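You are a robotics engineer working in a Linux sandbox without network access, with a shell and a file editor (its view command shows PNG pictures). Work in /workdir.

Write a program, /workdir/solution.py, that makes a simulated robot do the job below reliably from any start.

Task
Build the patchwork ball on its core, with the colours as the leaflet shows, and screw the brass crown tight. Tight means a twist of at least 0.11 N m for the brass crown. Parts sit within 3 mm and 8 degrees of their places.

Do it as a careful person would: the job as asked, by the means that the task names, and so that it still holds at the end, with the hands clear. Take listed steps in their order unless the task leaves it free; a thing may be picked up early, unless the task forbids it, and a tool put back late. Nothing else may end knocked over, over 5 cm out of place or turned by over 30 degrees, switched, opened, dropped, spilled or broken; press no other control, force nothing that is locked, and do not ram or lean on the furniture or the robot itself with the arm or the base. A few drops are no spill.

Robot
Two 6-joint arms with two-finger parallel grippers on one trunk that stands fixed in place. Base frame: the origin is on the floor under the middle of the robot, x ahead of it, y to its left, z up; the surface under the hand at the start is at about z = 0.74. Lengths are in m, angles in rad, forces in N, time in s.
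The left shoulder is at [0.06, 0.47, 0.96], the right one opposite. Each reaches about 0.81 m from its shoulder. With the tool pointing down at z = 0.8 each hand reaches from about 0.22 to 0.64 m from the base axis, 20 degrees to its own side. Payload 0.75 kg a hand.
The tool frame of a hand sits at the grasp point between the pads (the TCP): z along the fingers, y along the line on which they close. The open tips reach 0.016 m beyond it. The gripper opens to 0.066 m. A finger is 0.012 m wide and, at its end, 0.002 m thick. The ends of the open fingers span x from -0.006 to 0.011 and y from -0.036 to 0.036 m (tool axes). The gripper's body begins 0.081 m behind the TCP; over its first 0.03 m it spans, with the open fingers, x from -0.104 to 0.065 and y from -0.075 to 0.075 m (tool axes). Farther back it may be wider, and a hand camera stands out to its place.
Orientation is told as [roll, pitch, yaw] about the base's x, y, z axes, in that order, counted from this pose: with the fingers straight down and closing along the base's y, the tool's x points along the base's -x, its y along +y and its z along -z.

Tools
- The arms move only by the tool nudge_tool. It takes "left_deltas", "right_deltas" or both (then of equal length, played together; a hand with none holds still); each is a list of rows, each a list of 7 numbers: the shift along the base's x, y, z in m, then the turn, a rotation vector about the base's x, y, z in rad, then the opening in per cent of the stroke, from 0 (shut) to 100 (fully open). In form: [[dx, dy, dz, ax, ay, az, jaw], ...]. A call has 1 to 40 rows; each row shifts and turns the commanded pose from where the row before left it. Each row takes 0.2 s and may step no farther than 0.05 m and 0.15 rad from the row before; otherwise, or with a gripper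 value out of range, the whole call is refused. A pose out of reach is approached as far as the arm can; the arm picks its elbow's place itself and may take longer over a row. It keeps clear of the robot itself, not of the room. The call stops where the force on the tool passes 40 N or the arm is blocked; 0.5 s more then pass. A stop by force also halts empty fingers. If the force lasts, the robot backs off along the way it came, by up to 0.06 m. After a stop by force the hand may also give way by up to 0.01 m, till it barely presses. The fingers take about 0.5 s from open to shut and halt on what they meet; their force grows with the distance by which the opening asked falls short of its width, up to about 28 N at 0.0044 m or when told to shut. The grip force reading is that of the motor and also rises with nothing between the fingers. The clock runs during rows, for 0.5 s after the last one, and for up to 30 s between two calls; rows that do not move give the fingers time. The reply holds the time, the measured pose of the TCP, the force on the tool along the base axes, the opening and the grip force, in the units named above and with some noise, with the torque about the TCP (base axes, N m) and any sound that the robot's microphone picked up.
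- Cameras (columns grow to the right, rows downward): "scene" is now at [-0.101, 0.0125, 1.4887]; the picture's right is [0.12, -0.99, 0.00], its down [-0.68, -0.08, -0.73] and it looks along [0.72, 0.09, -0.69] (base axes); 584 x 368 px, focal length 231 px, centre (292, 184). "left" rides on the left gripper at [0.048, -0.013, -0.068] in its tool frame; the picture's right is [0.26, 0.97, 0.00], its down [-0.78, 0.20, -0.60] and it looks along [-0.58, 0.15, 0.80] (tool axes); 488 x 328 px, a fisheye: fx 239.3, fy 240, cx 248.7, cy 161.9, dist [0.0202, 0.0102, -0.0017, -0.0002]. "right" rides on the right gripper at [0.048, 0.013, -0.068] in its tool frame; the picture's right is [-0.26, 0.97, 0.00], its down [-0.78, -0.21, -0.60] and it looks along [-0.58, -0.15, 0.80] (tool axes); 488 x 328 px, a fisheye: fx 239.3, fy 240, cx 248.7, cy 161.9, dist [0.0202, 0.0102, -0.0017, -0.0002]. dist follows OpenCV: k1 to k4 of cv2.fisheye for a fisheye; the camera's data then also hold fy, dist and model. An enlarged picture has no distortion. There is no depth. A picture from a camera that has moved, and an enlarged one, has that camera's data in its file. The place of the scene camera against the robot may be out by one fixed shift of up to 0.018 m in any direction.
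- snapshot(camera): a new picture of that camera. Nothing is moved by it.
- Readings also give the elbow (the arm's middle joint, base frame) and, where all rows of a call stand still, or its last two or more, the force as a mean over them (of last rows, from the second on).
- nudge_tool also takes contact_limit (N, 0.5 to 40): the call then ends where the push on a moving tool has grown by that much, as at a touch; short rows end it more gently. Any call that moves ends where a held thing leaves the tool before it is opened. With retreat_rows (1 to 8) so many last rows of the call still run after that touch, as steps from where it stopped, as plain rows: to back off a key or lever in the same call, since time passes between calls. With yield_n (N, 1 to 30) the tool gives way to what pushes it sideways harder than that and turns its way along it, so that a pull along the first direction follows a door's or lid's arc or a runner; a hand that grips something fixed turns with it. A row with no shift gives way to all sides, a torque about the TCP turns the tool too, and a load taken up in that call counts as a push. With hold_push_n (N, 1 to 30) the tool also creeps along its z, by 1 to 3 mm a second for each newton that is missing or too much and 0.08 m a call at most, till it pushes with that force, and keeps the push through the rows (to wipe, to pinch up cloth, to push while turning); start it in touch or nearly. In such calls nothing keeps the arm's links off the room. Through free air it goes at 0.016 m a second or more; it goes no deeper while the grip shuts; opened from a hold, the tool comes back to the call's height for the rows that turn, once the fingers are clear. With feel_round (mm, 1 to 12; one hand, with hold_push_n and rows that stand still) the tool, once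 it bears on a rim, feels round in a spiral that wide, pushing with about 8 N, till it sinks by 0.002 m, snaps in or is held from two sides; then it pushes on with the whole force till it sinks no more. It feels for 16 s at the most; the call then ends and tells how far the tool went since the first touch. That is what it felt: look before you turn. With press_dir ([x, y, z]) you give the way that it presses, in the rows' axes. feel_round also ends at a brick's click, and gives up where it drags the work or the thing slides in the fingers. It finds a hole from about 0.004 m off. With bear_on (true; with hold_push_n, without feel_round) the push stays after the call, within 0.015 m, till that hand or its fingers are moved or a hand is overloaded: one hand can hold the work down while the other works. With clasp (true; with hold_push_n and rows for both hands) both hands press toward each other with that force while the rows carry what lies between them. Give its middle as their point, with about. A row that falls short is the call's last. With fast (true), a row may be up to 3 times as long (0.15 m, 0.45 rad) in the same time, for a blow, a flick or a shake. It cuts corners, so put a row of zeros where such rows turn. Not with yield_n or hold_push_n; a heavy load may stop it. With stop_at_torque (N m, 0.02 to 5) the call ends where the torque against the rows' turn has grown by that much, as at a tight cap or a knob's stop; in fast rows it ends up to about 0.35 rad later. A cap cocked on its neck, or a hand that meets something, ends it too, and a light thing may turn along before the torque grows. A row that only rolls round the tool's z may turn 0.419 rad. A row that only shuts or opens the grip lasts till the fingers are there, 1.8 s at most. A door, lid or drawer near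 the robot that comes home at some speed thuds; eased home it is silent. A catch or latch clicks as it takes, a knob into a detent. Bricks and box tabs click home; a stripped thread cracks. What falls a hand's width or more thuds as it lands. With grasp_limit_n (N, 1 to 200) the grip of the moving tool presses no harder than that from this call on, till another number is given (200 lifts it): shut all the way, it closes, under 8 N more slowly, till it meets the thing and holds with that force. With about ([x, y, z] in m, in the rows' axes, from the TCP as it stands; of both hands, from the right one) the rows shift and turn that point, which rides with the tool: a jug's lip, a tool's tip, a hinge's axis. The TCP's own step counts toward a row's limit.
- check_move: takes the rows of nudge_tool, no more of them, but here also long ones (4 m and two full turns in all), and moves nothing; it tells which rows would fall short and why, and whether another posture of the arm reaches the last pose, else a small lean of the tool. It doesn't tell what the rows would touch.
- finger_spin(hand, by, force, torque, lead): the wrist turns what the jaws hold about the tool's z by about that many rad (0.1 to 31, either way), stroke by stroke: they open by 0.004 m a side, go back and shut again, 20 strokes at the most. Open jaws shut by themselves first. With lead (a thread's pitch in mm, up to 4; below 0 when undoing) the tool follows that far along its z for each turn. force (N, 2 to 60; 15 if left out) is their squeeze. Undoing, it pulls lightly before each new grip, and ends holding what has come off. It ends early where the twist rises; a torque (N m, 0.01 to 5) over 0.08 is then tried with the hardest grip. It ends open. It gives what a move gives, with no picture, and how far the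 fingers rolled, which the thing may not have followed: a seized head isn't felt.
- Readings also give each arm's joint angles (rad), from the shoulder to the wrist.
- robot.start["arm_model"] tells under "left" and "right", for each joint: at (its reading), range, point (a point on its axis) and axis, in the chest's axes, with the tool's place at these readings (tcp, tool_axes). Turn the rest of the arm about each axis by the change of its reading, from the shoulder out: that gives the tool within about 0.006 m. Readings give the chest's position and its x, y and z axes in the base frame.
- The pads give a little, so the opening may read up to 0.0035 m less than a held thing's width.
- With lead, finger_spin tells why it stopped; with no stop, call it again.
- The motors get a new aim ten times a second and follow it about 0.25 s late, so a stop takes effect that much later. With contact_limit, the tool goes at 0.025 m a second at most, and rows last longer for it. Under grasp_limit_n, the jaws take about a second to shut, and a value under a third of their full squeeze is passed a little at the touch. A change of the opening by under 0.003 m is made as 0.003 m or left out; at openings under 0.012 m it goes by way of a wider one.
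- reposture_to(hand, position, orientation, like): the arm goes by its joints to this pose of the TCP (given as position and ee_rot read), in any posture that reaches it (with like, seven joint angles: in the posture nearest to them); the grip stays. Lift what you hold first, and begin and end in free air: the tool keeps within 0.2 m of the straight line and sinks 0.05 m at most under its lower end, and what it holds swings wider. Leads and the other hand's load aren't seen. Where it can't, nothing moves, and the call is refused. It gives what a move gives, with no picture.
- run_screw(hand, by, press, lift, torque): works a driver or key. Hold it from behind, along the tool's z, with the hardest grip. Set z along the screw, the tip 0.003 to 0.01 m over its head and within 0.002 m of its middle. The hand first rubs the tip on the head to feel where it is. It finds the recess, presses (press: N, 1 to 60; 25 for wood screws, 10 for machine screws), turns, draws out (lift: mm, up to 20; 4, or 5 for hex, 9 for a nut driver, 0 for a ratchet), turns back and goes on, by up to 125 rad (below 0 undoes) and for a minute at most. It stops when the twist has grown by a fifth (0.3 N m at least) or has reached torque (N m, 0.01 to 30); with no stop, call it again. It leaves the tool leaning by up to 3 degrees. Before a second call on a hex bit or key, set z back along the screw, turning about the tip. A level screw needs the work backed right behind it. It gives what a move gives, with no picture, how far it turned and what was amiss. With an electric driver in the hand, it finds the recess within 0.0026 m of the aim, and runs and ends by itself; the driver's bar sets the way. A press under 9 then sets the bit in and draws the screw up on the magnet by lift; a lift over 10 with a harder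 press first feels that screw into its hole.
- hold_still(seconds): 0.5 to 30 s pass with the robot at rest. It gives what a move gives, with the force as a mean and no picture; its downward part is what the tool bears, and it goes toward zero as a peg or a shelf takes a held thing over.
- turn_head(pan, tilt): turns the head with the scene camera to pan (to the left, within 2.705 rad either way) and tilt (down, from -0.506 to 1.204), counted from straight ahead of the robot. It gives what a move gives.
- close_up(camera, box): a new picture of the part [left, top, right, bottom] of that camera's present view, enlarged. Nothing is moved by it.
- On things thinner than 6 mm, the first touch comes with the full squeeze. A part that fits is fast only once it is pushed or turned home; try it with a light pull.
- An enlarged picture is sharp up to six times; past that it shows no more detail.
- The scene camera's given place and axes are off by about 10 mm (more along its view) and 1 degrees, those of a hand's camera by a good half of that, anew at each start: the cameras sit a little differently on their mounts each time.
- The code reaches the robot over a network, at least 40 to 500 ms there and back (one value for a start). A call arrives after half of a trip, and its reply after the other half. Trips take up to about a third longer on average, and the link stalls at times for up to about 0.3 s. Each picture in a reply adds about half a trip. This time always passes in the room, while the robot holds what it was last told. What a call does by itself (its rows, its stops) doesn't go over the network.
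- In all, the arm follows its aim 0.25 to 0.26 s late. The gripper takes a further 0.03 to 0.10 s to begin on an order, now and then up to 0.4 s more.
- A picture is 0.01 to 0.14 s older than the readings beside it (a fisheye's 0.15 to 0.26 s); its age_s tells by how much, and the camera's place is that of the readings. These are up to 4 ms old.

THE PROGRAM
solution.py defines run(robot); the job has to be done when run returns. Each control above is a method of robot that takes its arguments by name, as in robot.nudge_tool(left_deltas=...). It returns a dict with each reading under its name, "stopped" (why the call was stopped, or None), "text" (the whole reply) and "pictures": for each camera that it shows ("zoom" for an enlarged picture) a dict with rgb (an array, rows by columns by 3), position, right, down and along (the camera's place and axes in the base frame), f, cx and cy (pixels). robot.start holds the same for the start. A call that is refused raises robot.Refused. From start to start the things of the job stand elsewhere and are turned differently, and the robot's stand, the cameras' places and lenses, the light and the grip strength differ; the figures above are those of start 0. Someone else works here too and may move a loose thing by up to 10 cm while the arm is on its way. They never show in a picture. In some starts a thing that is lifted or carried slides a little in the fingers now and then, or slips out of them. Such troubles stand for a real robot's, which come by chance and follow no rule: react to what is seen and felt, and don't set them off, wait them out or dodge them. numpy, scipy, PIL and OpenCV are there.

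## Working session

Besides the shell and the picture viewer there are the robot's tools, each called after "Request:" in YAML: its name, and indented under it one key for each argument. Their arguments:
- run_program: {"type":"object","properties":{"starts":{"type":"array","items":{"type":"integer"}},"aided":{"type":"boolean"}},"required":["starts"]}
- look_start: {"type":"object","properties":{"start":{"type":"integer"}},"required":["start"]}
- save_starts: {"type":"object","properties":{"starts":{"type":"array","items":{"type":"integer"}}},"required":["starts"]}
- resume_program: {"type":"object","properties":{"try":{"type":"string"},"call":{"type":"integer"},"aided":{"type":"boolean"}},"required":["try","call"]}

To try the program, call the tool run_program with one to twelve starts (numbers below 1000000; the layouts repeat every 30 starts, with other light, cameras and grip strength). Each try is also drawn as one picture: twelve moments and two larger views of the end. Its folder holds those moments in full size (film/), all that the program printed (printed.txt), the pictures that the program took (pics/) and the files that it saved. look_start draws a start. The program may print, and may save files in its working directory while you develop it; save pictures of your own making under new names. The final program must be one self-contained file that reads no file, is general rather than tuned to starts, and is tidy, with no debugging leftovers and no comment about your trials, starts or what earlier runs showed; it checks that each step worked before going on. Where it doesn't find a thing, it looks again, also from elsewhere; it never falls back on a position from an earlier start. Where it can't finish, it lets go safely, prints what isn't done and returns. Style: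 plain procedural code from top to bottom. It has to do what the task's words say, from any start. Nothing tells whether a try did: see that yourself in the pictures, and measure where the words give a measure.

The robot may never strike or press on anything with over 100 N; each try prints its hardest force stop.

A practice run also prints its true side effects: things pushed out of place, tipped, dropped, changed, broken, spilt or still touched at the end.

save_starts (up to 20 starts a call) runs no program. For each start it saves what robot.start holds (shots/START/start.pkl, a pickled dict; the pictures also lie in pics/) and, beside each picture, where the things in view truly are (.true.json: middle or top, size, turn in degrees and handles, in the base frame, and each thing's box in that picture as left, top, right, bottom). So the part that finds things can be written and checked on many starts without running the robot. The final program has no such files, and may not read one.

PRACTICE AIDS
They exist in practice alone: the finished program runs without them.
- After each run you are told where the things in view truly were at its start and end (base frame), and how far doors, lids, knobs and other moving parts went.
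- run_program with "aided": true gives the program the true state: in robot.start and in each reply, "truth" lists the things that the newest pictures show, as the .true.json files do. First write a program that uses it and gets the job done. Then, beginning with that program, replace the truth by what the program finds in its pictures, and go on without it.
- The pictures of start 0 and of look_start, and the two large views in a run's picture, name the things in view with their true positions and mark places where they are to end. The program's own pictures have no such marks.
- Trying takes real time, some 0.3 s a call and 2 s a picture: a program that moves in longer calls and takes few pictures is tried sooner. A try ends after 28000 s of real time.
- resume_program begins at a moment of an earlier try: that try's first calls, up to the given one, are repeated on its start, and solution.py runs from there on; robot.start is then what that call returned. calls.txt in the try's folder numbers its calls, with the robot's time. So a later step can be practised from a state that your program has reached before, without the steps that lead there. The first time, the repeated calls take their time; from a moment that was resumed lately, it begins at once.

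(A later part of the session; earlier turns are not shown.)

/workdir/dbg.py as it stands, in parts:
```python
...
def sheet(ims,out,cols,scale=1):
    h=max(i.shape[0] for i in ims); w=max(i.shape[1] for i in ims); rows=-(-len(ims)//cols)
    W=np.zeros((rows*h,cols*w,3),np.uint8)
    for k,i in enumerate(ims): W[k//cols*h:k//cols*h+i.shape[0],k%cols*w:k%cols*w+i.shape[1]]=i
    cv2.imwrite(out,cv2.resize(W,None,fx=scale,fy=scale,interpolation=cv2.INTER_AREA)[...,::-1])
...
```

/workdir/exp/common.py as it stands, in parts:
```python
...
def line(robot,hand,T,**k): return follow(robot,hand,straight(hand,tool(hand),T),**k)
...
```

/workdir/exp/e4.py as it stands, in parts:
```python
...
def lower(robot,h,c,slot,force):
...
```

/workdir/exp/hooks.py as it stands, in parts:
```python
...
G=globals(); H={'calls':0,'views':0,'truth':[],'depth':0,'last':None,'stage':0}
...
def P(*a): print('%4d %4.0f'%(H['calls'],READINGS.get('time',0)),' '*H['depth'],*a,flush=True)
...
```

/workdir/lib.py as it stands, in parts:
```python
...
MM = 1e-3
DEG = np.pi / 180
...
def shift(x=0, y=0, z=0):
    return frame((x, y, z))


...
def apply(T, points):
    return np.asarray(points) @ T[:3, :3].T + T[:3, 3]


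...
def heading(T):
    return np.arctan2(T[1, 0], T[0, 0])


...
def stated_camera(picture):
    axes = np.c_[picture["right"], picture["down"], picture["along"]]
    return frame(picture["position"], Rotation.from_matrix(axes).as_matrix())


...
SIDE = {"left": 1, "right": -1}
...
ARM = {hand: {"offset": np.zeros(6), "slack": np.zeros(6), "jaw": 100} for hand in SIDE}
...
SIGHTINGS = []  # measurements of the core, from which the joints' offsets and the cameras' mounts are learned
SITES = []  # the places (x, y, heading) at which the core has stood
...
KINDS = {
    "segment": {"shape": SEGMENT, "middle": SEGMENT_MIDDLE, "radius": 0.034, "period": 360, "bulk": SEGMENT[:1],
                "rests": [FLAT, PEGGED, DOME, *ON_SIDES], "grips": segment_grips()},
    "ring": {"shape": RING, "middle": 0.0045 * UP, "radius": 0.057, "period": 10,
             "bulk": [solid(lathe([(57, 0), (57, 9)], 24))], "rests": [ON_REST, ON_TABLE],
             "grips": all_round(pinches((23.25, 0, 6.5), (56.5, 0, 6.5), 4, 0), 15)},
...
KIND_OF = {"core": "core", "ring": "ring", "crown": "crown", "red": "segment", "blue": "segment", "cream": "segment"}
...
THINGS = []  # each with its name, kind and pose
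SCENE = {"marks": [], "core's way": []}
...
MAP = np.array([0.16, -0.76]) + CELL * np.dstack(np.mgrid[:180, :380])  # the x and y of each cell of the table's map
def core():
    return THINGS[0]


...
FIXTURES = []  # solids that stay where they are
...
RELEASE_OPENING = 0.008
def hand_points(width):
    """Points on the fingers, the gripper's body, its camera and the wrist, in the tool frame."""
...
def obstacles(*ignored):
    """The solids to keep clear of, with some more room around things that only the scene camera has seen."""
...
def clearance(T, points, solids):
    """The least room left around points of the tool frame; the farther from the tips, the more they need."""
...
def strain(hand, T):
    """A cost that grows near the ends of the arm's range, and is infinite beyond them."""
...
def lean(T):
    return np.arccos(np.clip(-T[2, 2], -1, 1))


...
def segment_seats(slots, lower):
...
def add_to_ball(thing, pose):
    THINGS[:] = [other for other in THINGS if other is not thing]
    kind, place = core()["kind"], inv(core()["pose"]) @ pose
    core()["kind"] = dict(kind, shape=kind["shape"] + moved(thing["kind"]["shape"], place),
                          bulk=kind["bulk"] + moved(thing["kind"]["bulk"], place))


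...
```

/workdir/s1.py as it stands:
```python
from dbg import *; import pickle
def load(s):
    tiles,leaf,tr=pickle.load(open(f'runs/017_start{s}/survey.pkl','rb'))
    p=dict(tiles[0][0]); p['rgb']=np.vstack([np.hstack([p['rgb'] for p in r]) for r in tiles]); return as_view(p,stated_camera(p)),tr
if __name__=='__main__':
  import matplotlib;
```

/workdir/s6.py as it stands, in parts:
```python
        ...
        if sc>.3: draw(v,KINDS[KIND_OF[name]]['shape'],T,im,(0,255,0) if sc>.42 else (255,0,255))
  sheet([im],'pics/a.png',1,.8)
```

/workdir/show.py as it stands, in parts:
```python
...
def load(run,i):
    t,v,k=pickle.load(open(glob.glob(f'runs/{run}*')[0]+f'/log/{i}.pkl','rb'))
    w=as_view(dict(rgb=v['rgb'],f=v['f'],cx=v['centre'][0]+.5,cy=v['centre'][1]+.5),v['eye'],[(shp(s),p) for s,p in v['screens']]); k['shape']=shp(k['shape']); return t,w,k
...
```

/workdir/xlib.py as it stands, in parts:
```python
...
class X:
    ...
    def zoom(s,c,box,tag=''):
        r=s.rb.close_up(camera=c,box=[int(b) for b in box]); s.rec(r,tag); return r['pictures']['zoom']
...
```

```bash
cd /workdir; for s in 29 0 13; do echo ==== $s; grep -E "feel|threaded|INSPECT|=====|check_core|!!|~~" runs/026_start$s/printed.txt | cut -c1-260; done
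```

```text
==== 29
   0    0  ===== prepare 
  45   94   ~~ moved ball core stand [0.432, 0.064, 0.81] [0.313, 0.007, 0.81] -138.0 0 hand 0.13
  63  145  ===== fit_part red
  72  165   #22 check_core n1 0.71 [ 0.  -0.3 -0.1] [ 0.1 -0.1 -0.2]
  81  185   feel True 1.0,-0.3|7(3) 0.3,0.0|3(2) 0.0,-0.5|-0(1) -0.9,0.6|-4(-1) -0.9,0.3|-4(2) -0.3,-0.1|-10(2) -0.4,-0.3|-10(2)
  84  190  threaded (0, 49) -0.4,-0.3|-10(2) -0.1,-0.6|-21(3) -0.0,0.6|-37(3) -0.0,-0.3|-42(4)
  87  192  #25 INSPECT ok | TRUE red b r 33 az -2 z 57 yaw -3 tilt 180
  87  192  ===== fit_part red
  99  217   #28 check_core n1 0.71 [ 0.2  0.3 -0. ] [ 0.1 -0.1  0.2]
 106  230   feel True 0.9,-0.2|5(3) -1.2,0.1|-0(4) 0.2,0.6|-4(-0) -0.9,0.6|-6(2) -0.9,0.4|-6(2)
 109  235  threaded (180, 43) -0.9,0.4|-6(2) -0.0,0.1|-19(4) -0.6,0.1|-33(6) 0.6,0.6|-49(2)
 112  238  #31 INSPECT ok | TRUE red b r 33 az -1 z 57 yaw -3 tilt 180
 112  238  ===== fit_part blue
 123  259   #34 check_core n1 0.69 [-0.8 -0.8 -0.6] [ 0.1 -0.1 -0.4]
 133  283   feel True 5.2,-0.7|5(1) 1.4,-0.9|3(1) 0.8,1.4|1(-3) 0.2,-0.0|-1(-1) -1.2,-0.3|0(0) -0.1,-0.1|-4(0) 0.1,-0.8|-7(2) -0.1,0.8|-6(2)
 136  287  threaded (-120, 43) -0.1,0.8|-6(2) 0.5,1.5|-27(-2) 0.6,0.5|-43(-1) -0.5,1.0|-48(-1)
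 139  290  #37 INSPECT ok | TRUE blue  r 34 az -0 z 57 yaw 0 tilt 180
 139  290  ===== fit_part blue
 149  309   #40 check_core n1 0.69 [-0.5 -0.5 -0.1] [ 0.1 -0.1 -0. ]
 156  323   feel True -0.9,-0.4|6(3) -0.1,0.9|1(1) 0.9,0.0|-3(3) 0.7,0.0|-6(2) 0.7,-0.1|-6(2)
 159  327  threaded (60, 53) 0.7,-0.1|-6(2) 0.9,0.0|-18(4) 0.9,0.1|-34(4) 0.4,0.4|-39(4)
 162  330  #43 INSPECT ok | TRUE blue  r 33 az 0 z 57 yaw 0 tilt 179
 162  330  ===== fit_part cream
 172  353   #46 check_core n1 0.62 [ 0.3  0.5 -1.6] [-0.1 -0.1  0.2]
 181  372   feel True -0.9,-1.0|8(4) -0.5,-1.2|4(2) 0.4,0.7|1(2) 1.7,0.0|-2(2) 1.9,0.2|-5(2) 1.3,-0.1|-9(3) 1.3,0.2|-9(3)
 184  377  threaded (120, 47) 1.3,0.2|-9(3) 1.4,-0.5|-24(4) 1.1,0.5|-37(4) 0.8,0.7|-45(3)
 187  379  #49 INSPECT ok | TRUE cream r 33 az -2 z 57 yaw -3 tilt 180
 187  379  ===== fit_part cream
 196  398   #52 check_core n1 0.55 [-0.7 -0.5  1. ] [-0.1  0.1  0.5]
 203  410   feel True 2.4,-0.6|5(-3) -1.2,-2.0|0(4) 0.4,-0.8|-3(3) -0.0,0.1|-6(-3) -0.8,0.6|-6(-3)
 206  415  threaded (-60, 45) -0.8,0.6|-6(-3) 0.2,0.9|-23(0) -0.0,-0.2|-33(3) -0.2,-0.2|-47(5)
 209  418  #55 INSPECT ok | TRUE cream r 33 az -2 z 57 yaw -1 tilt 179
 209  418  ===== fit_part ring
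 235  474   #63 check_core n1 0.47 [0.4 0.6 0.3] [-0.1 -0.1  1.1]
 242  488   feel True -0.4,-1.7|4(2) -0.4,-1.1|1(-0) -0.2,-0.2|-3(3) -0.7,-0.2|-6(3) -0.7,-0.2|-5(3)
 243  489  threaded (90, 40) -0.7,-0.2|-5(3) 0.7,0.0|-10(1)
 246  492  #66 INSPECT ok | TRUE gold  r 1 az 18 z 83 yaw 2 tilt 0
 246  492  ===== fit_part blue
 254  508  threaded None -0.7,-0.2|-5(3) 0.7,0.0|-10(1)
 269  537   #77 check_core n1 0.69 [-1.2  1.3 -0. ] [-0.  -0.  -1.5]
 277  554   feel True 0.9,-2.1|6(4) -0.2,-0.7|1(2) 0.7,-0.7|-1(2) -0.0,-1.6|-4(3) 0.3,-1.5|-7(3) 0.4,-1.7|-8(3)
 279  558  threaded (180, 5) 0.4,-1.7|-8(3) 1.0,-0.7|-21(4) 0.5,-0.6|-36(4)
 282  561  #80 INSPECT ok | TRUE blue  r 33 az -1 z 109 yaw 0 tilt 0
 282  561  ===== fit_part blue
 283  561   ~~ moved blue ball segment [0.64, -0.045, 0.761] [0.583, -0.054, 0.761] 1.0 0 hand 0.34
 301  592  !! nudge_tool [('stopped', 'stopped in row 7 (right hand): the held thing left the tool; the commanded pose is now the measured one')]
         ~~~~~~~~~~~~~~~~~~~~~~~~~~~~^^^^^^^^^^^^^^
    ~~~~~~~~~~~^^^^^^^^^^^^^^^^^^^^^^^^^^^^^^^^^^^^^^^^
    P('=====',name,a[1] if len(a)>1 else ''); r=f(*a,**k); taken.append(r['pose'] if isinstance(r,dict) else None); checkpoint(); return r
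                       ~~~~~~~~~~~~~^^^^^^^^^^^^^^^^^^^^^^^^^^^^^^^^^^
==== 0
   0    0  ===== prepare 
  62  127   ~~ moved ball core stand [0.546, -0.087, 0.81] [0.461, -0.015, 0.81] 13.0 0 hand 0.11
  75  157   ~~ moved ball core stand [0.46, -0.013, 0.81] [0.353, 0.006, 0.81] 15.0 0 hand 0.11
  93  209  ===== fit_part red
 103  231   #27 check_core n1 0.73 [-0.   0.5 -0.3] [-0.1 -0.1  0.1]
 113  254   feel True -1.2,-0.1|6(2) -1.6,-1.0|9(-3) -1.1,-0.6|4(-2) -0.2,-2.3|3(2) -0.8,1.2|1(-2) -0.4,0.1|-2(2) 0.5,1.0|-6(2) 0.5,0.9|-6(2)
 116  259  threaded (0, 46) 0.5,0.9|-6(2) -0.6,1.0|-22(1) 0.6,0.2|-34(4) 0.1,0.3|-46(-2)
 119  261  #30 INSPECT ok | TRUE red b r 34 az -0 z 57 yaw 0 tilt 180
 119  261  ===== fit_part red
 128  282   #33 check_core n1 0.71 [ 1.1 -0.5 -0.5] [0.  0.  0.2]
 135  297   feel True 2.2,0.9|5(3) -1.9,-0.3|-0(3) -1.4,0.2|-2(2) -1.1,0.4|-6(4) -0.8,0.6|-6(4)
 138  302  threaded (180, 47) -0.8,0.6|-6(4) 0.3,0.6|-22(3) 0.3,0.3|-31(6) 0.2,0.3|-45(5)
 141  305  #36 INSPECT ok | TRUE red b r 32 az 2 z 57 yaw 2 tilt 179
 141  305  ===== fit_part blue
 151  329   #39 check_core n1 0.65 [-0.7  0.8 -0.5] [-0.1 -0.1 -0.3]
 159  346   feel True -2.3,-0.9|8(3) -2.5,-1.0|3(3) -0.5,0.7|-1(2) -1.4,0.1|-2(1) 0.2,0.3|-5(3) 0.3,-0.1|-5(3)
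 162  351  threaded (60, 53) 0.3,-0.1|-5(3) 0.4,-0.1|-18(-1) -0.1,-0.4|-33(3) -0.6,0.7|-39(2)
 165  353  #42 INSPECT ok | TRUE blue  r 33 az 0 z 57 yaw 0 tilt 179
 165  353  ===== fit_part blue
 177  381   #45 check_core n1 0.63 [-0.4 -0.2 -0.9] [-0.2  0.1  1.2]
 187  404   feel True 1.4,-0.2|7(2) -1.7,-0.2|4(2) -0.7,-1.1|5(4) -0.1,1.7|0(-3) 0.4,-0.3|-2(2) 1.2,0.5|-1(-0) 0.0,1.7|-7(-2) -0.0,2.0|-7(-2)
 190  410  threaded (-120, 41) -0.0,2.0|-7(-2) 0.8,0.3|-21(2) 0.4,0.3|-34(5) 0.4,0.4|-51(5)
 193  412  #48 INSPECT ok | TRUE blue  r 33 az 1 z 57 yaw 0 tilt 179
 193  412  ===== fit_part cream
 203  434   #51 check_core n1 0.67 [ 0.5 -0.2 -0.5] [ 0.  -0.1 -0.4]
 210  449   feel True -0.2,-0.3|6(4) 0.4,1.5|0(0) 0.5,1.4|-3(2) -0.3,1.5|-6(1) 0.7,1.0|-6(1)
 213  454  threaded (120, 49) 0.7,1.0|-6(1) 0.8,-0.6|-17(5) 1.0,-0.1|-33(3) 0.8,-0.5|-43(4)
 216  456  #54 INSPECT ok | TRUE cream r 33 az -1 z 57 yaw -1 tilt 180
 216  456  ===== fit_part cream
 226  480   #57 check_core n1 0.62 [ 0.3  0.5 -0.7] [-0.2 -0.   0.5]
 232  491   feel True -2.4,-0.4|5(0) -0.6,-0.8|-4(2) -1.2,-0.6|-6(3) -1.0,-1.7|-6(3)
 235  496  threaded (-60, 54) -1.0,-1.7|-6(3) -0.6,-1.4|-15(-2) -0.6,-1.4|-30(4) -0.0,-0.8|-37(4)
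 238  498  #60 INSPECT ok | TRUE cream r 33 az -1 z 57 yaw -2 tilt 179
 238  498  ===== fit_part ring
 261  553   #66 check_core n1 0.62 [-0.8  0.2  0.4] [-0.  -0.1 -0.2]
 269  571   feel True 0.5,0.2|7(4) -1.5,-0.0|1(2) -1.0,-0.4|0(3) -0.5,-1.1|-5(2) -0.6,-1.1|-7(1) -0.6,-1.1|-7(1)
 270  572  threaded (-150, 41) -0.6,-1.1|-7(1) 1.2,0.2|-8(6)
 273  576  #69 INSPECT ok | TRUE gold  r 0 az -14 z 83 yaw -6 tilt 0
 273  576  ===== fit_part blue
 284  602   #72 check_core n1 0.67 [-0.2 -0.  -1.5] [-0.1  0.  -0.6]
 294  625   feel True 2.1,-0.8|8(1) -1.8,0.2|2(-2) -0.7,1.0|1(-2) -1.8,-1.3|1(0) 0.1,0.6|-1(-1) 0.5,0.1|-3(2) 1.0,-0.2|-5(3) 1.2,-0.5|-6(3)
 295  627  threaded (0, 18) 1.2,-0.5|-6(3) 1.3,0.5|-22(-1)
 298  629  #76 INSPECT ok | TRUE blue  r 33 az 0 z 109 yaw 0 tilt 0
 298  629  ===== fit_part blue
 310  657   #79 check_core n1 0.60 [0.6 1.7 1.5] [ 0.2  0.  -0.7]
 318  674   feel True 0.2,-2.1|6(1) 0.5,-0.1|3(2) 1.3,0.2|0(3) 1.6,-0.4|-1(4) 0.8,-0.4|-6(2) 1.0,-0.5|-6(2)
 320  678  threaded (180, 6) 1.0,-0.5|-6(2) 0.5,-0.6|-21(3) 0.6,-0.5|-34(3)
 323  681  #82 INSPECT ok | TRUE blue  r 33 az -2 z 109 yaw -1 tilt 0
 323  681  ===== fit_part cream
 333  704   #85 check_core n1 0.62 [-0.1 -1.5 -0.2] [-0.1 -0.  -1.3]
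 341  722   feel True -1.6,-0.9|4(2) -0.5,-0.7|1(2) 1.2,-0.3|-1(3) 0.4,-0.0|-4(2) 1.3,-0.3|-8(3) 1.2,-0.2|-8(3)
 345  728  threaded (-120, 10) 1.2,-0.2|-8(3) 0.9,0.8|-22(3) -0.1,0.7|-28(10) 0.2,0.3|-29(12) 0.2,0.6|-31(19)
 348  732  #88 INSPECT ok | TRUE cream r 32 az 1 z 109 yaw 1 tilt 0
 348  732  ===== fit_part cream
 357  749  threaded None 1.2,-0.2|-8(3) 0.9,0.8|-22(3) -0.1,0.7|-28(10) 0.2,0.3|-29(12) 0.2,0.6|-31(19)
 371  772   #94 check_core n1 0.62 [ 0.9  0.1 -0. ] [ 0.1 -0.   0.8]
 373  775  threaded None 1.2,-0.2|-8(3) 0.9,0.8|-22(3) -0.1,0.7|-28(10) 0.2,0.3|-29(12) 0.2,0.6|-31(19)
 388  804   #99 check_core n1 0.62 [ 0.1 -0.2 -0.2] [ 0.1 -0.   0.1]
 395  818   feel True 2.2,-0.8|4(8) -3.4,1.7|0(2) -1.5,1.7|-2(-0) -1.3,1.8|-9(0) -1.4,-0.0|-7(0)
 396  820  threaded (60, 25) -1.4,-0.0|-7(0) -1.1,-0.2|-16(-1)
 399  823  #102 INSPECT ok | TRUE cream r 34 az -0 z 109 yaw 1 tilt 0
 399  823  ===== fit_part red
         ~~~~~~~~~~~~~~~~~~~~~~~~~~~~^^^^^^^^^^^^^^
    ~~~~~~~~~~~^^^^^^^^^^^^^^^^^^^^^^^^^^^^^^^^^^^^^^^^
    P('=====',name,a[1] if len(a)>1 else ''); r=f(*a,**k); taken.append(r['pose'] if isinstance(r,dict) else None); checkpoint(); return r
                       ~~~~~~~~~~~~~^^^^^^^^^^^^^^^^^^^^^^^^^^^^^^^^^^
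==== 13
   0    0  ===== prepare 
  45  104   ~~ moved ball core stand [0.439, -0.034, 0.81] [0.349, 0.006, 0.81] 140.0 0 hand 0.09
  63  158  ===== fit_part red
  73  181   #22 check_core n1 0.73 [0.2 0.7 0.3] [-0.1  0.1 -0. ]
  82  202   feel True 1.4,0.3|7(1) 1.1,-0.2|4(2) -0.9,0.2|1(2) -1.2,-0.4|-2(2) -1.0,-0.2|-3(3) 1.1,1.2|-6(2) 1.2,1.2|-6(2)
  84  207  threaded (0, 57) 1.2,1.2|-6(2) 0.8,0.9|-19(6) 0.5,1.0|-35(5)
  87  209  #25 INSPECT ok | TRUE red b r 33 az 5 z 57 yaw 11 tilt 180
  87  209  ===== fit_part red
  95  229  ~~ moved cream ball segment [0.445, 0.11, 0.773] [0.442, 0.112, 0.773] -163.0 177 hand 0.08
  98  236   #29 check_core n1 0.67 [2.6 0.7 0.6] [-0.2  0.   2.2]
 107  257   feel True -0.0,0.5|4(2) -0.9,-0.7|1(0) -0.4,-0.1|-0(2) -0.6,-0.1|-3(1) -0.7,0.1|-4(2) -0.8,0.7|-6(-1) -0.0,0.2|-6(-1)
 110  263  threaded (180, 44) -0.0,0.2|-6(-1) -0.1,0.7|-24(-1) 0.3,-0.2|-38(4) 0.5,-0.2|-48(4)
 113  266  #32 INSPECT ok | TRUE red b r 32 az -0 z 57 yaw 0 tilt 179
 113  266  ===== fit_part blue
 120  281  ~~ moved blue ball segment [0.505, 0.215, 0.773] [0.503, 0.218, 0.773] -162.0 177 hand 0.09
 123  292   #35 check_core n1 0.62 [-1.7  0.8 -0.3] [-0.1  0.1  0.6]
 132  314   feel True -1.3,-1.1|10(4) -2.4,-0.2|5(3) -0.9,-0.2|1(2) 0.4,-0.4|-1(3) -0.7,-0.1|-4(2) -0.6,0.3|-7(0) -0.5,0.5|-7(0)
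 135  319  threaded (60, 48) -0.5,0.5|-7(0) 0.4,-0.4|-20(5) 0.0,-0.2|-35(4) 0.1,-0.3|-44(3)
 138  322  #38 INSPECT ok | TRUE red b r 33 az 7 z 57 yaw 11 tilt 180
 138  322  ===== fit_part blue
 149  348   #41 check_core n1 0.65 [ 2.1 -0.3  0.8] [-0.2  0.   0.2]
 159  372   feel True -1.1,-0.6|6(2) -0.7,0.8|5(-2) 0.0,1.5|2(-2) -1.3,-2.5|2(3) -0.7,2.3|-1(-4) -0.7,1.3|-3(-2) 0.3,0.5|-7(1) 0.1,2.1|-7(1)
 161  377  threaded (-120, 50) 0.1,2.1|-7(1) -0.4,1.2|-25(1) -0.5,1.1|-42(4)
 164  380  #44 INSPECT ok | TRUE blue  r 33 az -1 z 57 yaw 1 tilt 179
 164  380  ===== fit_part cream
 174  407   #47 check_core n1 0.69 [-1.   0.4  0.8] [-0.2 -0.   0. ]
 184  432   feel True -2.4,-0.8|6(3) -1.0,-1.2|4(1) -1.3,-0.6|2(-0) -3.0,-1.4|2(4) -0.5,1.1|1(0) -0.4,0.2|-1(-2) 0.1,1.1|-7(-3) -0.1,3.2|-6(-3)
 188  439  threaded (-60, 42) -0.1,3.2|-6(-3) -0.8,2.0|-24(2) -0.8,1.6|-37(4) -0.7,-0.2|-45(8) -0.3,0.3|-50(2)
 191  442  #50 INSPECT ok | TRUE cream r 33 az 0 z 57 yaw 2 tilt 179
 191  442  ===== fit_part cream
 201  464   #53 check_core n1 0.68 [-1.4  0.1 -0. ] [-0.1  0.  -0.4]
 208  479   feel True 0.4,-1.2|6(3) -0.7,1.9|-0(-0) -1.3,0.3|-3(2) -0.5,0.3|-5(1) -0.4,0.3|-5(1)
 211  484  threaded (120, 56) -0.4,0.3|-5(1) -1.0,0.0|-18(4) -0.4,0.5|-33(4) -0.5,0.5|-36(4)
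 214  487  #56 INSPECT ok | TRUE cream r 34 az 0 z 57 yaw 0 tilt 180
 214  487  ===== fit_part ring
 239  546   #62 check_core n1 0.53 [ 0.1  0.2 -0.1] [-0.  -0.1  0.3]
 247  564   feel True 3.9,-3.0|8(3) -1.4,-2.3|2(1) -1.4,0.9|-0(1) 0.4,-1.1|-3(1) 0.5,-0.7|-6(2) 0.6,-0.8|-6(2)
 251  570  threaded (-150, 42) 0.6,-0.8|-6(2) 1.8,0.5|-7(2) 2.2,0.2|-7(7) 1.5,0.4|-7(8) 1.5,0.4|-8(10)
 254  573  #65 INSPECT None | TRUE ball  r 0 az -22 z 70 yaw 0 tilt 0
         ~~~~~~~~~~~~~~~~~~~~~~~~~~~~^^^^^^^^^^^^^^
    ~~~~~~~~^^^^^^^^^^^^^^^^^^^^^^^^^^^^^
    P('=====',name,a[1] if len(a)>1 else ''); r=f(*a,**k); taken.append(r['pose'] if isinstance(r,dict) else None); checkpoint(); return r
                       ~~~~~~~~~~~~~^^^^^^^^^^^^^^^^^^^^^^^^^^^^^^^^^^
    ~~~~~~~~^^^^^^^^^^^^^^^
```

```bash
cd /workdir; for s in 29 0 13; do echo ==== $s; grep -E "TAKE|grip |!!|SET DOWN|THREAD" runs/026_start$s/printed.txt | cut -c1-130 | awk '/TAKE/{printf "\n%s",$0;next}{$1="";$2="";printf " |%s",$0}' | cut -c1-190 | tail -n +9 | head -18; echo; done
```

```text
==== 29
 209  418  TAKE ring right at [ 665.3 -152.7  768.6] lean 25 cost 0.0 q [ 0.5  1.1  0.7 -0.2  0.9 -2.8] |  grip True w 33.4/33.2 |  SET DOWN
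 225  454  TAKE ring right at [ 425.  -383.1  745.4] lean 1 cost 0.0 q [0.2 0.6 1.8 0.  0.7 1.8] |  grip True w 32.3/33.2 |  THREAD
 246  492  TAKE blue right at [ 595.  -266.6  756.9] lean 15 cost 0.2 q [0.3 1.1 0.8 0.3 1.2 1.5] |  grip True w 45.1/45.7 |  THREAD |  SET DOWN
 259  517  TAKE blue right at [ 342.2 -184.2  757.9] lean 15 cost 0.2 q [0.7 0.5 2.  0.4 0.5 1.9] |  grip True w 44.9/45.7 |  THREAD
 282  561  TAKE blue right at [641.2 -47.5 756.6] lean 39 cost 0.8 q [ 0.6  1.2  0.7 -0.1  0.6  0.2] |  grip False w 55.8/39.3
 292  575  TAKE blue right at [585.4 -56.2 755.1] lean 25 cost 0.7 q [ 0.7  1.1  0.8 -0.1  0.8  0.2] |  grip True w 40.8/41.6 |  !! nudge_tool [('stopped', 'stopped in row 7 (right hand): th
 309  600  TAKE blue right at [620.6 -40.6 755.3] lean 36 cost 2.7 q [ 0.7  1.1  0.8 -0.3  0.6  0.4] |  grip False w 66.0/43.4
 319  621  TAKE blue right at [618.2 -41.  757.8] lean 39 cost 0.8 q [ 0.8  1.1  0.8 -0.6  0.7 -2.2] |  grip False w 55.0/39.3

==== 0
 193  412  TAKE cream left at [428.9 339.2 779. ] lean 1 cost 0.1 q [-0.3  0.4  2.   0.   0.8  2.4] |  grip True w 45.6/46.4 |  THREAD
 216  456  TAKE cream left at [415.1 179.3 778.3] lean 4 cost 0.1 q [-0.7  0.6  1.5  0.   1.1 -0.1] |  grip True w 45.6/46.4 |  THREAD
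 238  498  TAKE ring right at [ 676.  -258.5  767.6] lean 16 cost 0.0 q [ 0.3  1.1  0.8 -0.1  1.  -2.7] |  grip True w 33.0/33.2 |  SET DOWN
 251  532  TAKE ring right at [ 436.3 -516.   743.5] lean 0 cost 0.0 q [-0.   0.5  1.9  0.   0.7 -2.5] |  grip True w 32.5/33.2 |  THREAD
 273  576  TAKE blue left at [461.5 476.9 755.7] lean 1 cost 0.4 q [ 0.   0.5  1.9 -0.   0.7 -2.6] |  grip True w 44.3/45.0 |  THREAD
 298  629  TAKE blue right at [ 670.  -122.5  756.5] lean 51 cost 0.4 q [ 0.6  1.1  1.  -1.1  0.5  1.4] |  grip True w 45.2/45.0 |  THREAD
 323  681  TAKE cream right at [ 531.7 -249.1  758.3] lean 15 cost 0.2 q [ 0.5  0.9  1.2 -0.3  1.1 -1.4] |  grip True w 45.4/45.7 |  THREAD
 348  732  TAKE cream right at [ 530.4 -414.4  757.2] lean 11 cost 0.5 q [0.1 0.8 1.3 0.1 1.2 0.4] |  grip True w 43.9/43.7 |  THREAD |  SET DOWN
 362  757  TAKE cream right at [ 460.  -473.4  758.9] lean 10 cost 0.5 q [ 0.1  0.6  1.7 -0.1  0.9 -0.4] |  grip True w 43.2/43.7 |  THREAD |  SET DOWN
 379  788  TAKE cream right at [ 459.9 -473.6  758.4] lean 10 cost 0.5 q [ 0.1  0.6  1.7 -0.1  0.9 -0.4] |  grip True w 42.9/43.7 |  THREAD
 399  823  TAKE red right at [ 331.9 -237.4  756.4] lean 1 cost 0.2 q [ 0.7  0.4  2.1 -0.   0.6 -2.4] |  grip True w 45.2/45.7 |  SET DOWN
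 411  853  TAKE red right at [ 416.1 -279.6  756.6] lean 1 cost 0.2 q [ 0.5  0.5  1.9  0.   0.7 -2.1] |  grip True w 45.0/45.7 |  SET DOWN
 424  876  TAKE red right at [ 412.  -279.   757.7] lean 0 cost 0.2 q [ 0.5  0.5  1.9  0.   0.7 -2.1] |  grip True w 45.1/45.7 |  SET DOWN
 439  898  TAKE red right at [ 412.2 -281.7  757.6] lean 0 cost 0.2 q [ 0.5  0.5  1.9 -0.   0.7 -2.1] |  grip True w 45.0/45.7 |  SET DOWN
 453  919  TAKE red right at [ 414.  -279.2  757.9] lean 0 cost 0.2 q [ 0.5  0.5  1.9  0.   0.7 -2.1] |  grip True w 45.0/45.7 |  SET DOWN
 467  941  TAKE red right at [ 411.5 -279.8  757.7] lean 0 cost 0.2 q [ 0.5  0.5  1.9  0.   0.7 -2.1] |  grip True w 44.9/45.7 |  SET DOWN
 479  959  TAKE red right at [ 411.6 -278.9  757.8] lean 0 cost 0.2 q [ 0.5  0.5  1.9  0.   0.7 -2.1] |  grip True w 45.2/45.7 |  SET DOWN
 494  982  TAKE red right at [ 417.  -279.8  757.9] lean 1 cost 0.2 q [ 0.5  0.5  1.9  0.   0.7 -2.2] |  grip True w 45.0/45.7 |  SET DOWN

==== 13
 191  442  TAKE cream left at [386.9 269.1 779.4] lean 2 cost 0.1 q [-0.6  0.4  2.   0.1  0.8 -1.4] |  grip True w 45.6/46.4 |  THREAD
 214  487  TAKE ring right at [ 728.8 -245.7  771.9] lean 34 cost 0.0 q [0.3 1.1 0.8 0.3 0.7 2.6] |  grip True w 33.2/33.2 |  SET DOWN
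 229  526  TAKE ring right at [ 528.1 -366.8  745.6] lean 0 cost 0.0 q [ 0.1  0.7  1.5  0.   0.9 -0. ] |  grip True w 32.0/33.2 |  THREAD
```

View /workdir/runs/026_start0/film.png

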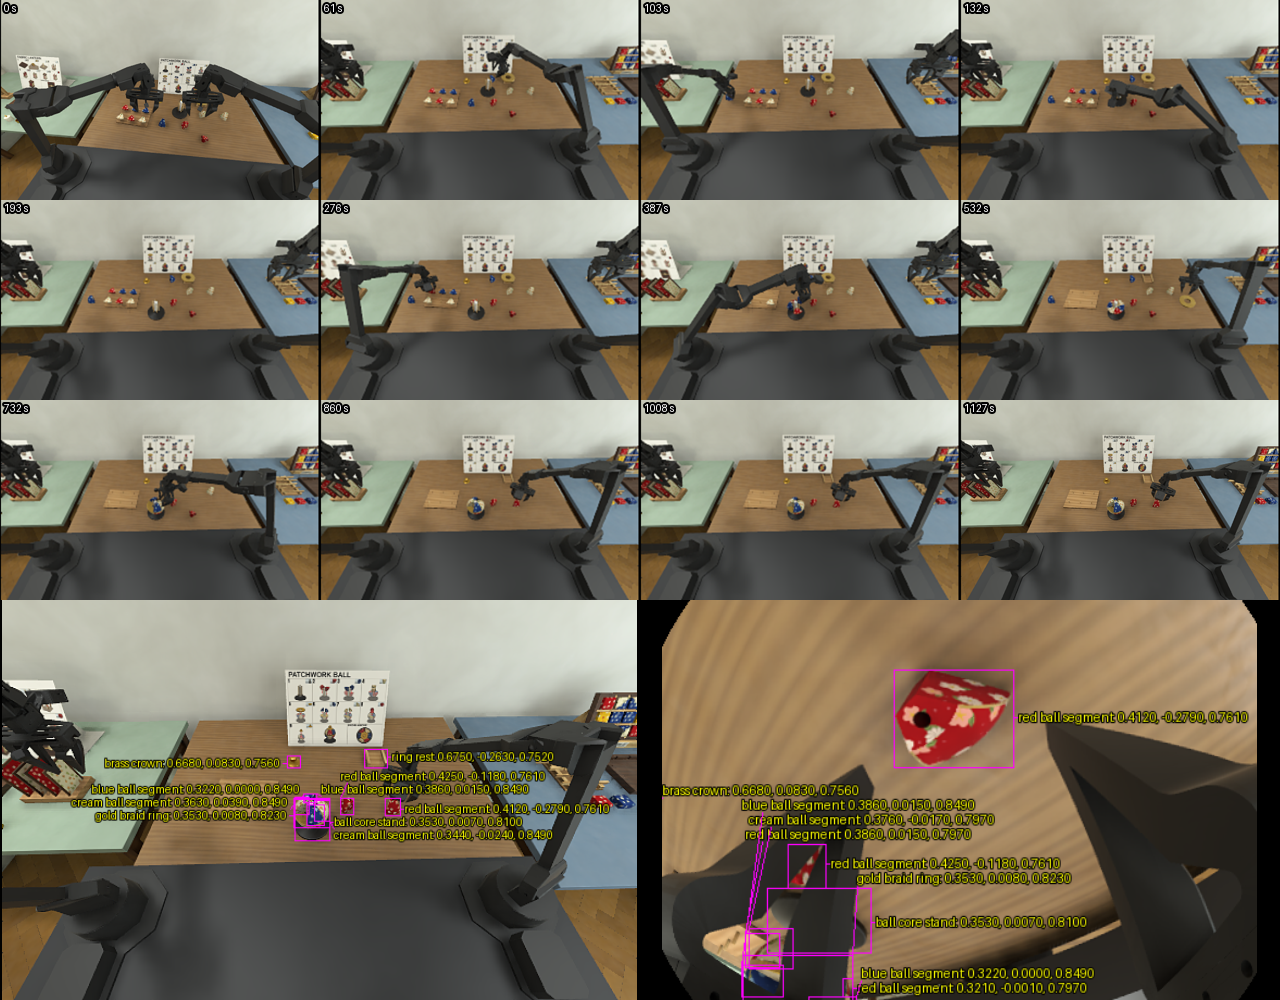

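```bash
cd /workdir; ls runs/026_start0/*.pkl; cat > st.py <<'EOF'
import pickle,lib; from lib import *
np.set_printoptions(precision=1,suppress=True,linewidth=200)
def restore(path):
    a,SIGHTINGS[:],SITES[:],th,FIXTURES[:],sc,ball,*_=pickle.load(open(path,'rb'))
    for h in SIDE: ARM[h].update(a[h])
    SCENE.update(sc); THINGS[:]=[dict(t,kind=KINDS[KIND_OF[t['name']]]) for t in th]
    for n,T in ball: add_to_ball({'name':{'SEGMENT':'red'}.get(n,n.lower()),'kind':KINDS[n.lower()]},core()['pose']@T)
    return ball
EOF
cat > d1.py <<'EOF'
from st import *
ball=restore('runs/026_start0/state12.pkl')
for n,T in ball: print(n,apply(T,(.01965,0,0))*1e3,'%.1f'%(heading(T)/DEG),T[2,2].round(3))
seats=segment_seats((2,5),False); solids=obstacles()
for g in KINDS['segment']['grips']:
  if g['cost']<.3 and lean(g['pose'])<6*DEG:
    for seat in seats[:1]:
        T=core()['pose']@seat['pose']@g['pose']; pts=hand_points(g['width']+RELEASE_OPENING)
        print('%.2f'%g['cost'],'lean %.0f'%(lean(T)/DEG),[ '%.1f'%strain(h,T) for h in SIDE],np.array([clearance(shift(z=h*MM)@T,pts,solids) for h in range(36,16,-2)])*1e3)
EOF
python3 d1.py; grep -n "PULL\|pulled" runs/026_start*/printed.txt
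```

```text
runs/026_start0/state1.pkl
runs/026_start0/state10.pkl
runs/026_start0/state11.pkl
runs/026_start0/state12.pkl
runs/026_start0/state2.pkl
runs/026_start0/state3.pkl
runs/026_start0/state4.pkl
runs/026_start0/state5.pkl
runs/026_start0/state6.pkl
runs/026_start0/state7.pkl
runs/026_start0/state8.pkl
runs/026_start0/state9.pkl
runs/026_start0/survey11.pkl
SEGMENT [20.3  0.6 78.8] 0.5 -1.0
SEGMENT [-20.3   0.6  78.7] -178.3 -1.0
SEGMENT [10.  16.1 80. ] 59.6 -1.0
SEGMENT [ -9.9 -15.5  79.4] -120.1 -1.0
SEGMENT [-8.9 17.5 80.2] 119.9 -1.0
SEGMENT [  9.4 -17.4  81. ] -61.8 -1.0
RING [-17.6  -9.4  79.7] -149.6 1.0
SEGMENT [19.4  0.8 90. ] -1.2 1.0
SEGMENT [-18.9   0.7  89.2] -179.0 1.0
SEGMENT [ -8.6 -16.4  91. ] -118.7 1.0
SEGMENT [ 9.3 17.2 92.5] 60.1 1.0
0.13 lean 5 ['0.2', '0.0'] [ -8.6  -8.6 -10.  -11.1 -11.1 -11.1 -11.1 -11.1 -11.1 -12.3]
0.13 lean 0 ['0.1', '0.0'] [ -8.6  -8.6  -9.4 -11.1 -11.1 -11.1 -11.1 -11.8 -11.8 -11.8]
0.13 lean 5 ['0.1', '0.0'] [ -8.6  -8.6  -8.8 -10.8 -11.1 -11.1 -11.1 -12.  -12.7 -12.7]
0.13 lean 5 ['0.0', '0.0'] [ -8.6  -8.6  -8.7 -10.7 -11.1 -11.1 -11.1 -11.1 -11.3 -12.8]
0.13 lean 0 ['0.0', '0.0'] [ -8.6  -8.6  -9.4 -11.1 -11.1 -11.1 -11.1 -11.1 -12.  -13.4]
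0.13 lean 5 ['0.0', '0.0'] [ -8.6  -8.6 -10.1 -11.1 -11.1 -11.1 -11.1 -11.1 -12.7 -14.2]
0.13 lean 5 ['0.0', '0.0'] [ -6.5  -8.3  -8.4  -8.4  -9.5 -10.9 -11.  -11.  -11.1 -11.5]
0.13 lean 0 ['0.0', '0.0'] [ -7.1  -8.3  -8.4  -8.4 -10.2 -10.9 -11.  -11.  -11.1 -11.1]
0.13 lean 5 ['0.0', '0.0'] [ -7.6  -8.3  -8.4  -8.9 -10.9 -11.  -11.  -11.1 -11.1 -11.2]
0.13 lean 5 ['0.0', '0.0'] [ -7.6  -8.3  -8.4  -8.8 -10.8 -10.9 -11.  -11.  -12.1 -12.1]
0.13 lean 0 ['0.0', '0.0'] [ -7.1  -8.3  -8.4  -8.4 -10.2 -10.9 -11.  -11.  -11.4 -13. ]
0.13 lean 5 ['0.0', '0.0'] [ -6.6  -8.3  -8.4  -8.4  -9.7 -10.9 -10.9 -11.  -11.  -12.8]
0.25 lean 5 ['0.2', '0.0'] [ -7.2  -8.5  -8.6  -8.6 -10.5 -11.1 -11.1 -11.1 -11.1 -11.1]
0.25 lean 0 ['0.1', '0.0'] [ -6.7  -8.5  -8.6  -8.6  -9.9 -11.1 -11.1 -11.1 -11.2 -11.5]
0.25 lean 5 ['0.1', '0.0'] [ -6.6  -8.2  -8.6  -8.6  -9.3 -11.1 -11.1 -11.1 -11.1 -12.4]
0.25 lean 5 ['0.0', '0.0'] [ -6.6  -8.1  -8.6  -8.6  -9.2 -11.1 -11.1 -11.1 -11.1 -11.1]
0.25 lean 0 ['0.0', '0.0'] [ -6.7  -8.5  -8.6  -8.6  -9.9 -11.1 -11.1 -11.1 -11.1 -11.1]
0.25 lean 5 ['0.0', '0.0'] [ -7.2  -8.5  -8.6  -8.6 -10.6 -11.1 -11.1 -11.1 -11.1 -11.7]
0.25 lean 5 ['0.0', '0.0'] [ -6.3  -6.3  -7.   -8.3  -8.4  -8.4 -10.  -10.9 -11.  -11. ]
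0.25 lean 0 ['0.0', '0.0'] [ -6.3  -6.3  -7.6  -8.4  -8.4  -8.7 -10.7 -11.  -11.  -11.1]
0.25 lean 5 ['0.0', '0.0'] [ -6.3  -6.3  -8.1  -8.4  -8.4  -9.4 -10.9 -11.  -11.  -11.1]
0.25 lean 5 ['0.0', '0.0'] [ -6.3  -6.3  -8.1  -8.4  -8.4  -9.3 -10.9 -10.9 -11.  -11. ]
0.25 lean 0 ['0.0', '0.0'] [ -6.3  -6.3  -7.6  -8.3  -8.4  -8.7 -10.7 -10.9 -11.  -11. ]
0.25 lean 5 ['0.0', '0.0'] [ -6.3  -6.3  -7.1  -8.3  -8.4  -8.4 -10.2 -10.9 -11.  -11. ]
runs/026_start0/printed.txt:27:  51  108  PULL to [448.   0.]
runs/026_start0/printed.txt:34:  66  138  pulled [458.5 -11.1]
runs/026_start0/printed.txt:35:  66  138  PULL to [352.   0.]
runs/026_start0/printed.txt:42:  79  167  pulled [350.6   8.4]
runs/026_start13/printed.txt:19:  37   89  PULL to [344.   0.]
runs/026_start13/printed.txt:26:  49  114  pulled [344.9   9. ]
runs/026_start29/printed.txt:19:  37   82  PULL to [312.   0.]
runs/026_start29/printed.txt:26:  49  104  pulled [313.2   6.6]
```

```bash
cd /workdir; cat > d2.py <<'EOF'
from st import *; import glob,json
from PIL import Image
ims=[]
for r in ('026_start0','026_start13','026_start29'):
    restore(f'runs/{r}/state1.pkl'); t=SCENE['table']; col=t[:,190]; print(r,'table x',MAP[col>0,190,0][[0,-1]]*1e3,'y',MAP[60,t[60]>0,1][[0,-1]]*1e3, 'eye',SCENE['eye'][:3,3]*1e3)
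    FIXTURES.clear()
EOF
python3 d2.py; ls runs/026_start0/pics | head -5; ls runs/026_start0/pics | wc -l; ls shots | wc -l; cat dbg.py; cat s5.py
```

```text
026_start0 table x [228. 876.] y [-648.  584.] eye [-116.5   -9.5 1474.8]
026_start13 table x [224. 876.] y [-664.  556.] eye [-121.7    7.9 1473.2]
026_start29 table x [220. 876.] y [-576.  680.] eye [-100.9   -4.4 1460.1]
000_left.json
000_left.png
000_right.json
000_right.png
000_scene.json
310
30
from lib import *
def draw(view,shape,T,img=None,col=(0,255,0),k=1):
    if img is None: img=cv2.resize(np.ascontiguousarray(view['rgb']),None,fx=k,fy=k,interpolation=cv2.INTER_CUBIC)
    for u in outline(view,shape,T)['at']: cv2.circle(img,tuple(np.round(((u+.5)*k-.5)*16).astype(int).tolist()),10,col,-1,cv2.LINE_AA,4)
    return img
def sheet(ims,out,cols,scale=1):
    h=max(i.shape[0] for i in ims); w=max(i.shape[1] for i in ims); rows=-(-len(ims)//cols)
    W=np.zeros((rows*h,cols*w,3),np.uint8)
    for k,i in enumerate(ims): W[k//cols*h:k//cols*h+i.shape[0],k%cols*w:k%cols*w+i.shape[1]]=i
    cv2.imwrite(out,cv2.resize(W,None,fx=scale,fy=scale,interpolation=cv2.INTER_AREA)[...,::-1])
np.set_printoptions(precision=2,suppress=True,linewidth=170)
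from s1 import *; from s6 import loadsurvey; import time,sys,glob,lib
def check(v,tr,tag):
    THINGS[:]=[{"name": name, "kind": KINDS[KIND_OF[name]], "pose": None} for name in ["core", "ring", "crown"] + 4 * ["red", "blue", "cream"]]
    log=[]; f=lib.candidates
    def c(*a):
        r=f(*a); log.extend(r); return r
    lib.candidates=c; t0=time.time(); find_missing(v,cv2.erode(table_top(v,colours(v)),np.ones((9,9)))); lib.candidates=f
    good=[];bad=[]
    for sc,name,T in log:
        k=KINDS[KIND_OF[name]]; m=apply(T,k['middle']); t=min((t for t in tr if name in t['name'] and 'rest' not in t['name']),key=lambda t:norm(np.array(t['centre'][:2])-m[:2]))
        if norm(m[:2]-t['centre'][:2])<.05:
            ok=KIND_OF[name]!='segment' or (abs(wrap(heading(T)-t['yaw']*DEG))<.15 and abs(T[2,2]-np.cos(t['tilt']*DEG))<.1)
            good.append((round(float(sc),2),name+('' if ok else ' WRONG')))
        else: bad.append((round(float(sc),2),name))
    print(tag,'%.0fs'%(time.time()-t0),'missing',[t['name'] for t in missing()],sorted(good)[:3],[g for g in good if 'WRONG' in g[1]],'false',sorted(bad)[-2:],flush=True)
if len(sys.argv)<2:
    for s in (9,15,25,29,7,19): check(*load(s),s)
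for p in sys.argv[1:] or ['runs/018_start29/survey11.pkl']: check(*loadsurvey(p),p[5:])
```

```bash
cd /workdir; cat > d2.py <<'EOF'
from dbg import *; import glob,json
from PIL import Image
ims=[]
for r in ('026_start0','026_start13','026_start29'):
    best=None
    for f in sorted(glob.glob(f'runs/{r}/pics/*_right.json')+glob.glob(f'runs/{r}/pics/*_left.json')):
        c=json.load(open(f))
        if 'along' not in c: continue
        d=np.array([.22,-.0,.74])-c['position']; s=d@c['along']/norm(d)-norm(d)
        if best is None or s>best[0]: best=s,f,c
    _,f,c=best; print(f,c['position']); rgb=np.array(Image.open(f[:-4]+'png').convert('RGB'))
    g=np.dstack(np.mgrid[:300,:400])*.001+[.1,-.2]; P=np.dstack([g,np.full(g.shape[:2],.74)])-c['position']; P=P@np.c_[c['right'],c['down'],c['along']]
    th=np.arctan2(np.hypot(P[...,0],P[...,1]),P[...,2]); k=c['dist']; td=th*(1+k[0]*th**2+k[1]*th**4+k[2]*th**6+k[3]*th**8); uv=P[...,:2]/np.hypot(P[...,0],P[...,1])[...,None]*td[...,None]*c['f']+[c['cx'],c['cy']]
    im=cv2.remap(rgb,uv.astype(np.float32),None,1)
    for x in (50,100,150): cv2.line(im,(0,x),(30,x),(0,255,0)); cv2.putText(im,str(x+100),(32,x+4),0,.4,(0,255,0))
    ims.append(im)
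sheet(ims,'pics/a.png',3)
EOF
python3 d2.py
```

```text
runs/026_start0/pics/000_left.json [0.2228, 0.0927, 1.1343]
runs/026_start13/pics/000_left.json [0.2906, 0.0906, 1.1159]
runs/026_start29/pics/000_right.json [0.2351, -0.0479, 1.1267]
```

View /workdir/pics/a.png

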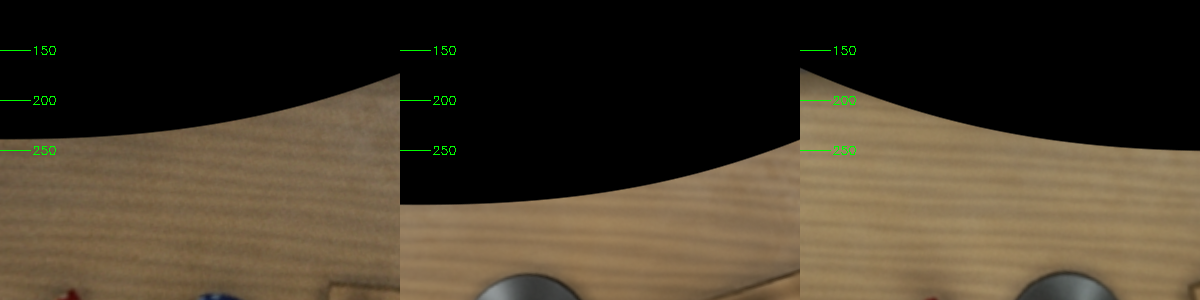

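```bash
cd /workdir; cat > d2.py <<'EOF'
from dbg import *; import glob,json
from PIL import Image
ims=[]
for r in ('026_start0','026_start13','026_start29'):
    best=None
    for f in sorted(glob.glob(f'runs/{r}/pics/*.json')):
        c=json.load(open(f))
        if 'along' not in c or c['position'][2]>1.3: continue
        g=np.dstack(np.mgrid[:300:10,:1000:10])*.001+[.05,-.5]; P=np.dstack([g,np.full(g.shape[:2],.74)])-c['position']; P=P@np.c_[c['right'],c['down'],c['along']]
        if 'dist' in c and any(c['dist']):
            th=np.arctan2(np.hypot(P[...,0],P[...,1]),P[...,2]); uv=P[...,:2]/np.hypot(P[...,0],P[...,1])[...,None]*th[...,None]*c['f']+[c['cx'],c['cy']]
            s=((uv>0)&(uv<[488,200])).all(2)[6:16].sum()*(c['position'][0]>.2)
            if best is None or s>best[0]: best=s,f,c
    _,f,c=best; print(f,c['position']); rgb=np.array(Image.open(f[:-4]+'png').convert('RGB'))
    g=np.dstack(np.mgrid[:300,:1000])*.001+[.05,-.5]; P=np.dstack([g,np.full(g.shape[:2],.74)])-c['position']; P=P@np.c_[c['right'],c['down'],c['along']]
    th=np.arctan2(np.hypot(P[...,0],P[...,1]),P[...,2]); k=c['dist']; td=th*(1+k[0]*th**2+k[1]*th**4+k[2]*th**6+k[3]*th**8); uv=P[...,:2]/np.hypot(P[...,0],P[...,1])[...,None]*td[...,None]*c['f']+[c['cx'],c['cy']]
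    im=cv2.remap(rgb,uv.astype(np.float32),None,1)
    for x in (50,100,150,200): cv2.line(im,(0,x),(1000,x),(0,255,0)); cv2.putText(im,str(x+50),(32,x-2),0,.4,(0,255,0))
    ims.append(im)
sheet(ims,'pics/a.png',1)
EOF
python3 d2.py; ls runs/026_start0/pics | sed -n 20,26p; cat runs/026_start0/pics/$(ls runs/026_start0/pics | grep json | sed -n 30p)
```

```text
runs/026_start0/pics/000_right.json [0.215, -0.1119, 1.1474]
runs/026_start13/pics/000_left.json [0.2906, 0.0906, 1.1159]
runs/026_start29/pics/000_right.json [0.2351, -0.0479, 1.1267]
011_zoom.png
012_zoom.json
012_zoom.png
015_zoom.json
015_zoom.png
017_zoom.json
017_zoom.png
{"position": [0.3604, 0.0211, 0.9396], "right": [-0.8848, -0.4505, 0.1191], "down": [-0.4264, 0.8858, 0.183], "along": [-0.188, 0.1112, -0.9758], "f": 247.5, "cx": 251.7, "cy": 239.3, "age_s": 0.173}
```

```bash
cd /workdir; cat > d2.py <<'EOF'
from dbg import *; import glob,json
from PIL import Image
ims=[]
for r in ('026_start0','026_start13','026_start29'):
    acc=np.zeros((300,1000,3),np.uint8); L=[]
    g=np.dstack(np.mgrid[:300,:1000])*.001+[.05,-.5]; G=np.dstack([g,np.full(g.shape[:2],.74)])
    for f in sorted(glob.glob(f'runs/{r}/pics/*zoom.json')):
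        c=json.load(open(f))
        if c['position'][2]>1.3: continue
        P=(G[::5,::5]-c['position'])@np.c_[c['right'],c['down'],c['along']]; uv=P[...,:2]/P[...,2:]*c['f']+[c['cx'],c['cy']]
        L.append((((uv>0)&(uv<[2*c['cx'],1.3*c['cy']])).all(2)&(P[...,2]>0))[12:30].sum()); L[-1]=(L[-1],f,c)
    for _,f,c in sorted(L,key=lambda a:a[0])[-2:]:
        rgb=np.array(Image.open(f[:-4]+'png').convert('RGB')); P=(G-c['position'])@np.c_[c['right'],c['down'],c['along']]; uv=np.where(P[...,2:]>0,P[...,:2]/P[...,2:]*c['f']+[c['cx'],c['cy']],-9)
        im=cv2.remap(rgb,uv.astype(np.float32),None,1); acc[im.any(2)]=im[im.any(2)]
    for x in (50,100,150,200): cv2.line(acc,(0,x),(1000,x),(0,255,0)); cv2.putText(acc,str(x+50),(32,x-2),0,.4,(0,255,0))
    ims.append(acc)
sheet(ims,'pics/a.png',1)
EOF
python3 d2.py
```

```text
(no output)
```

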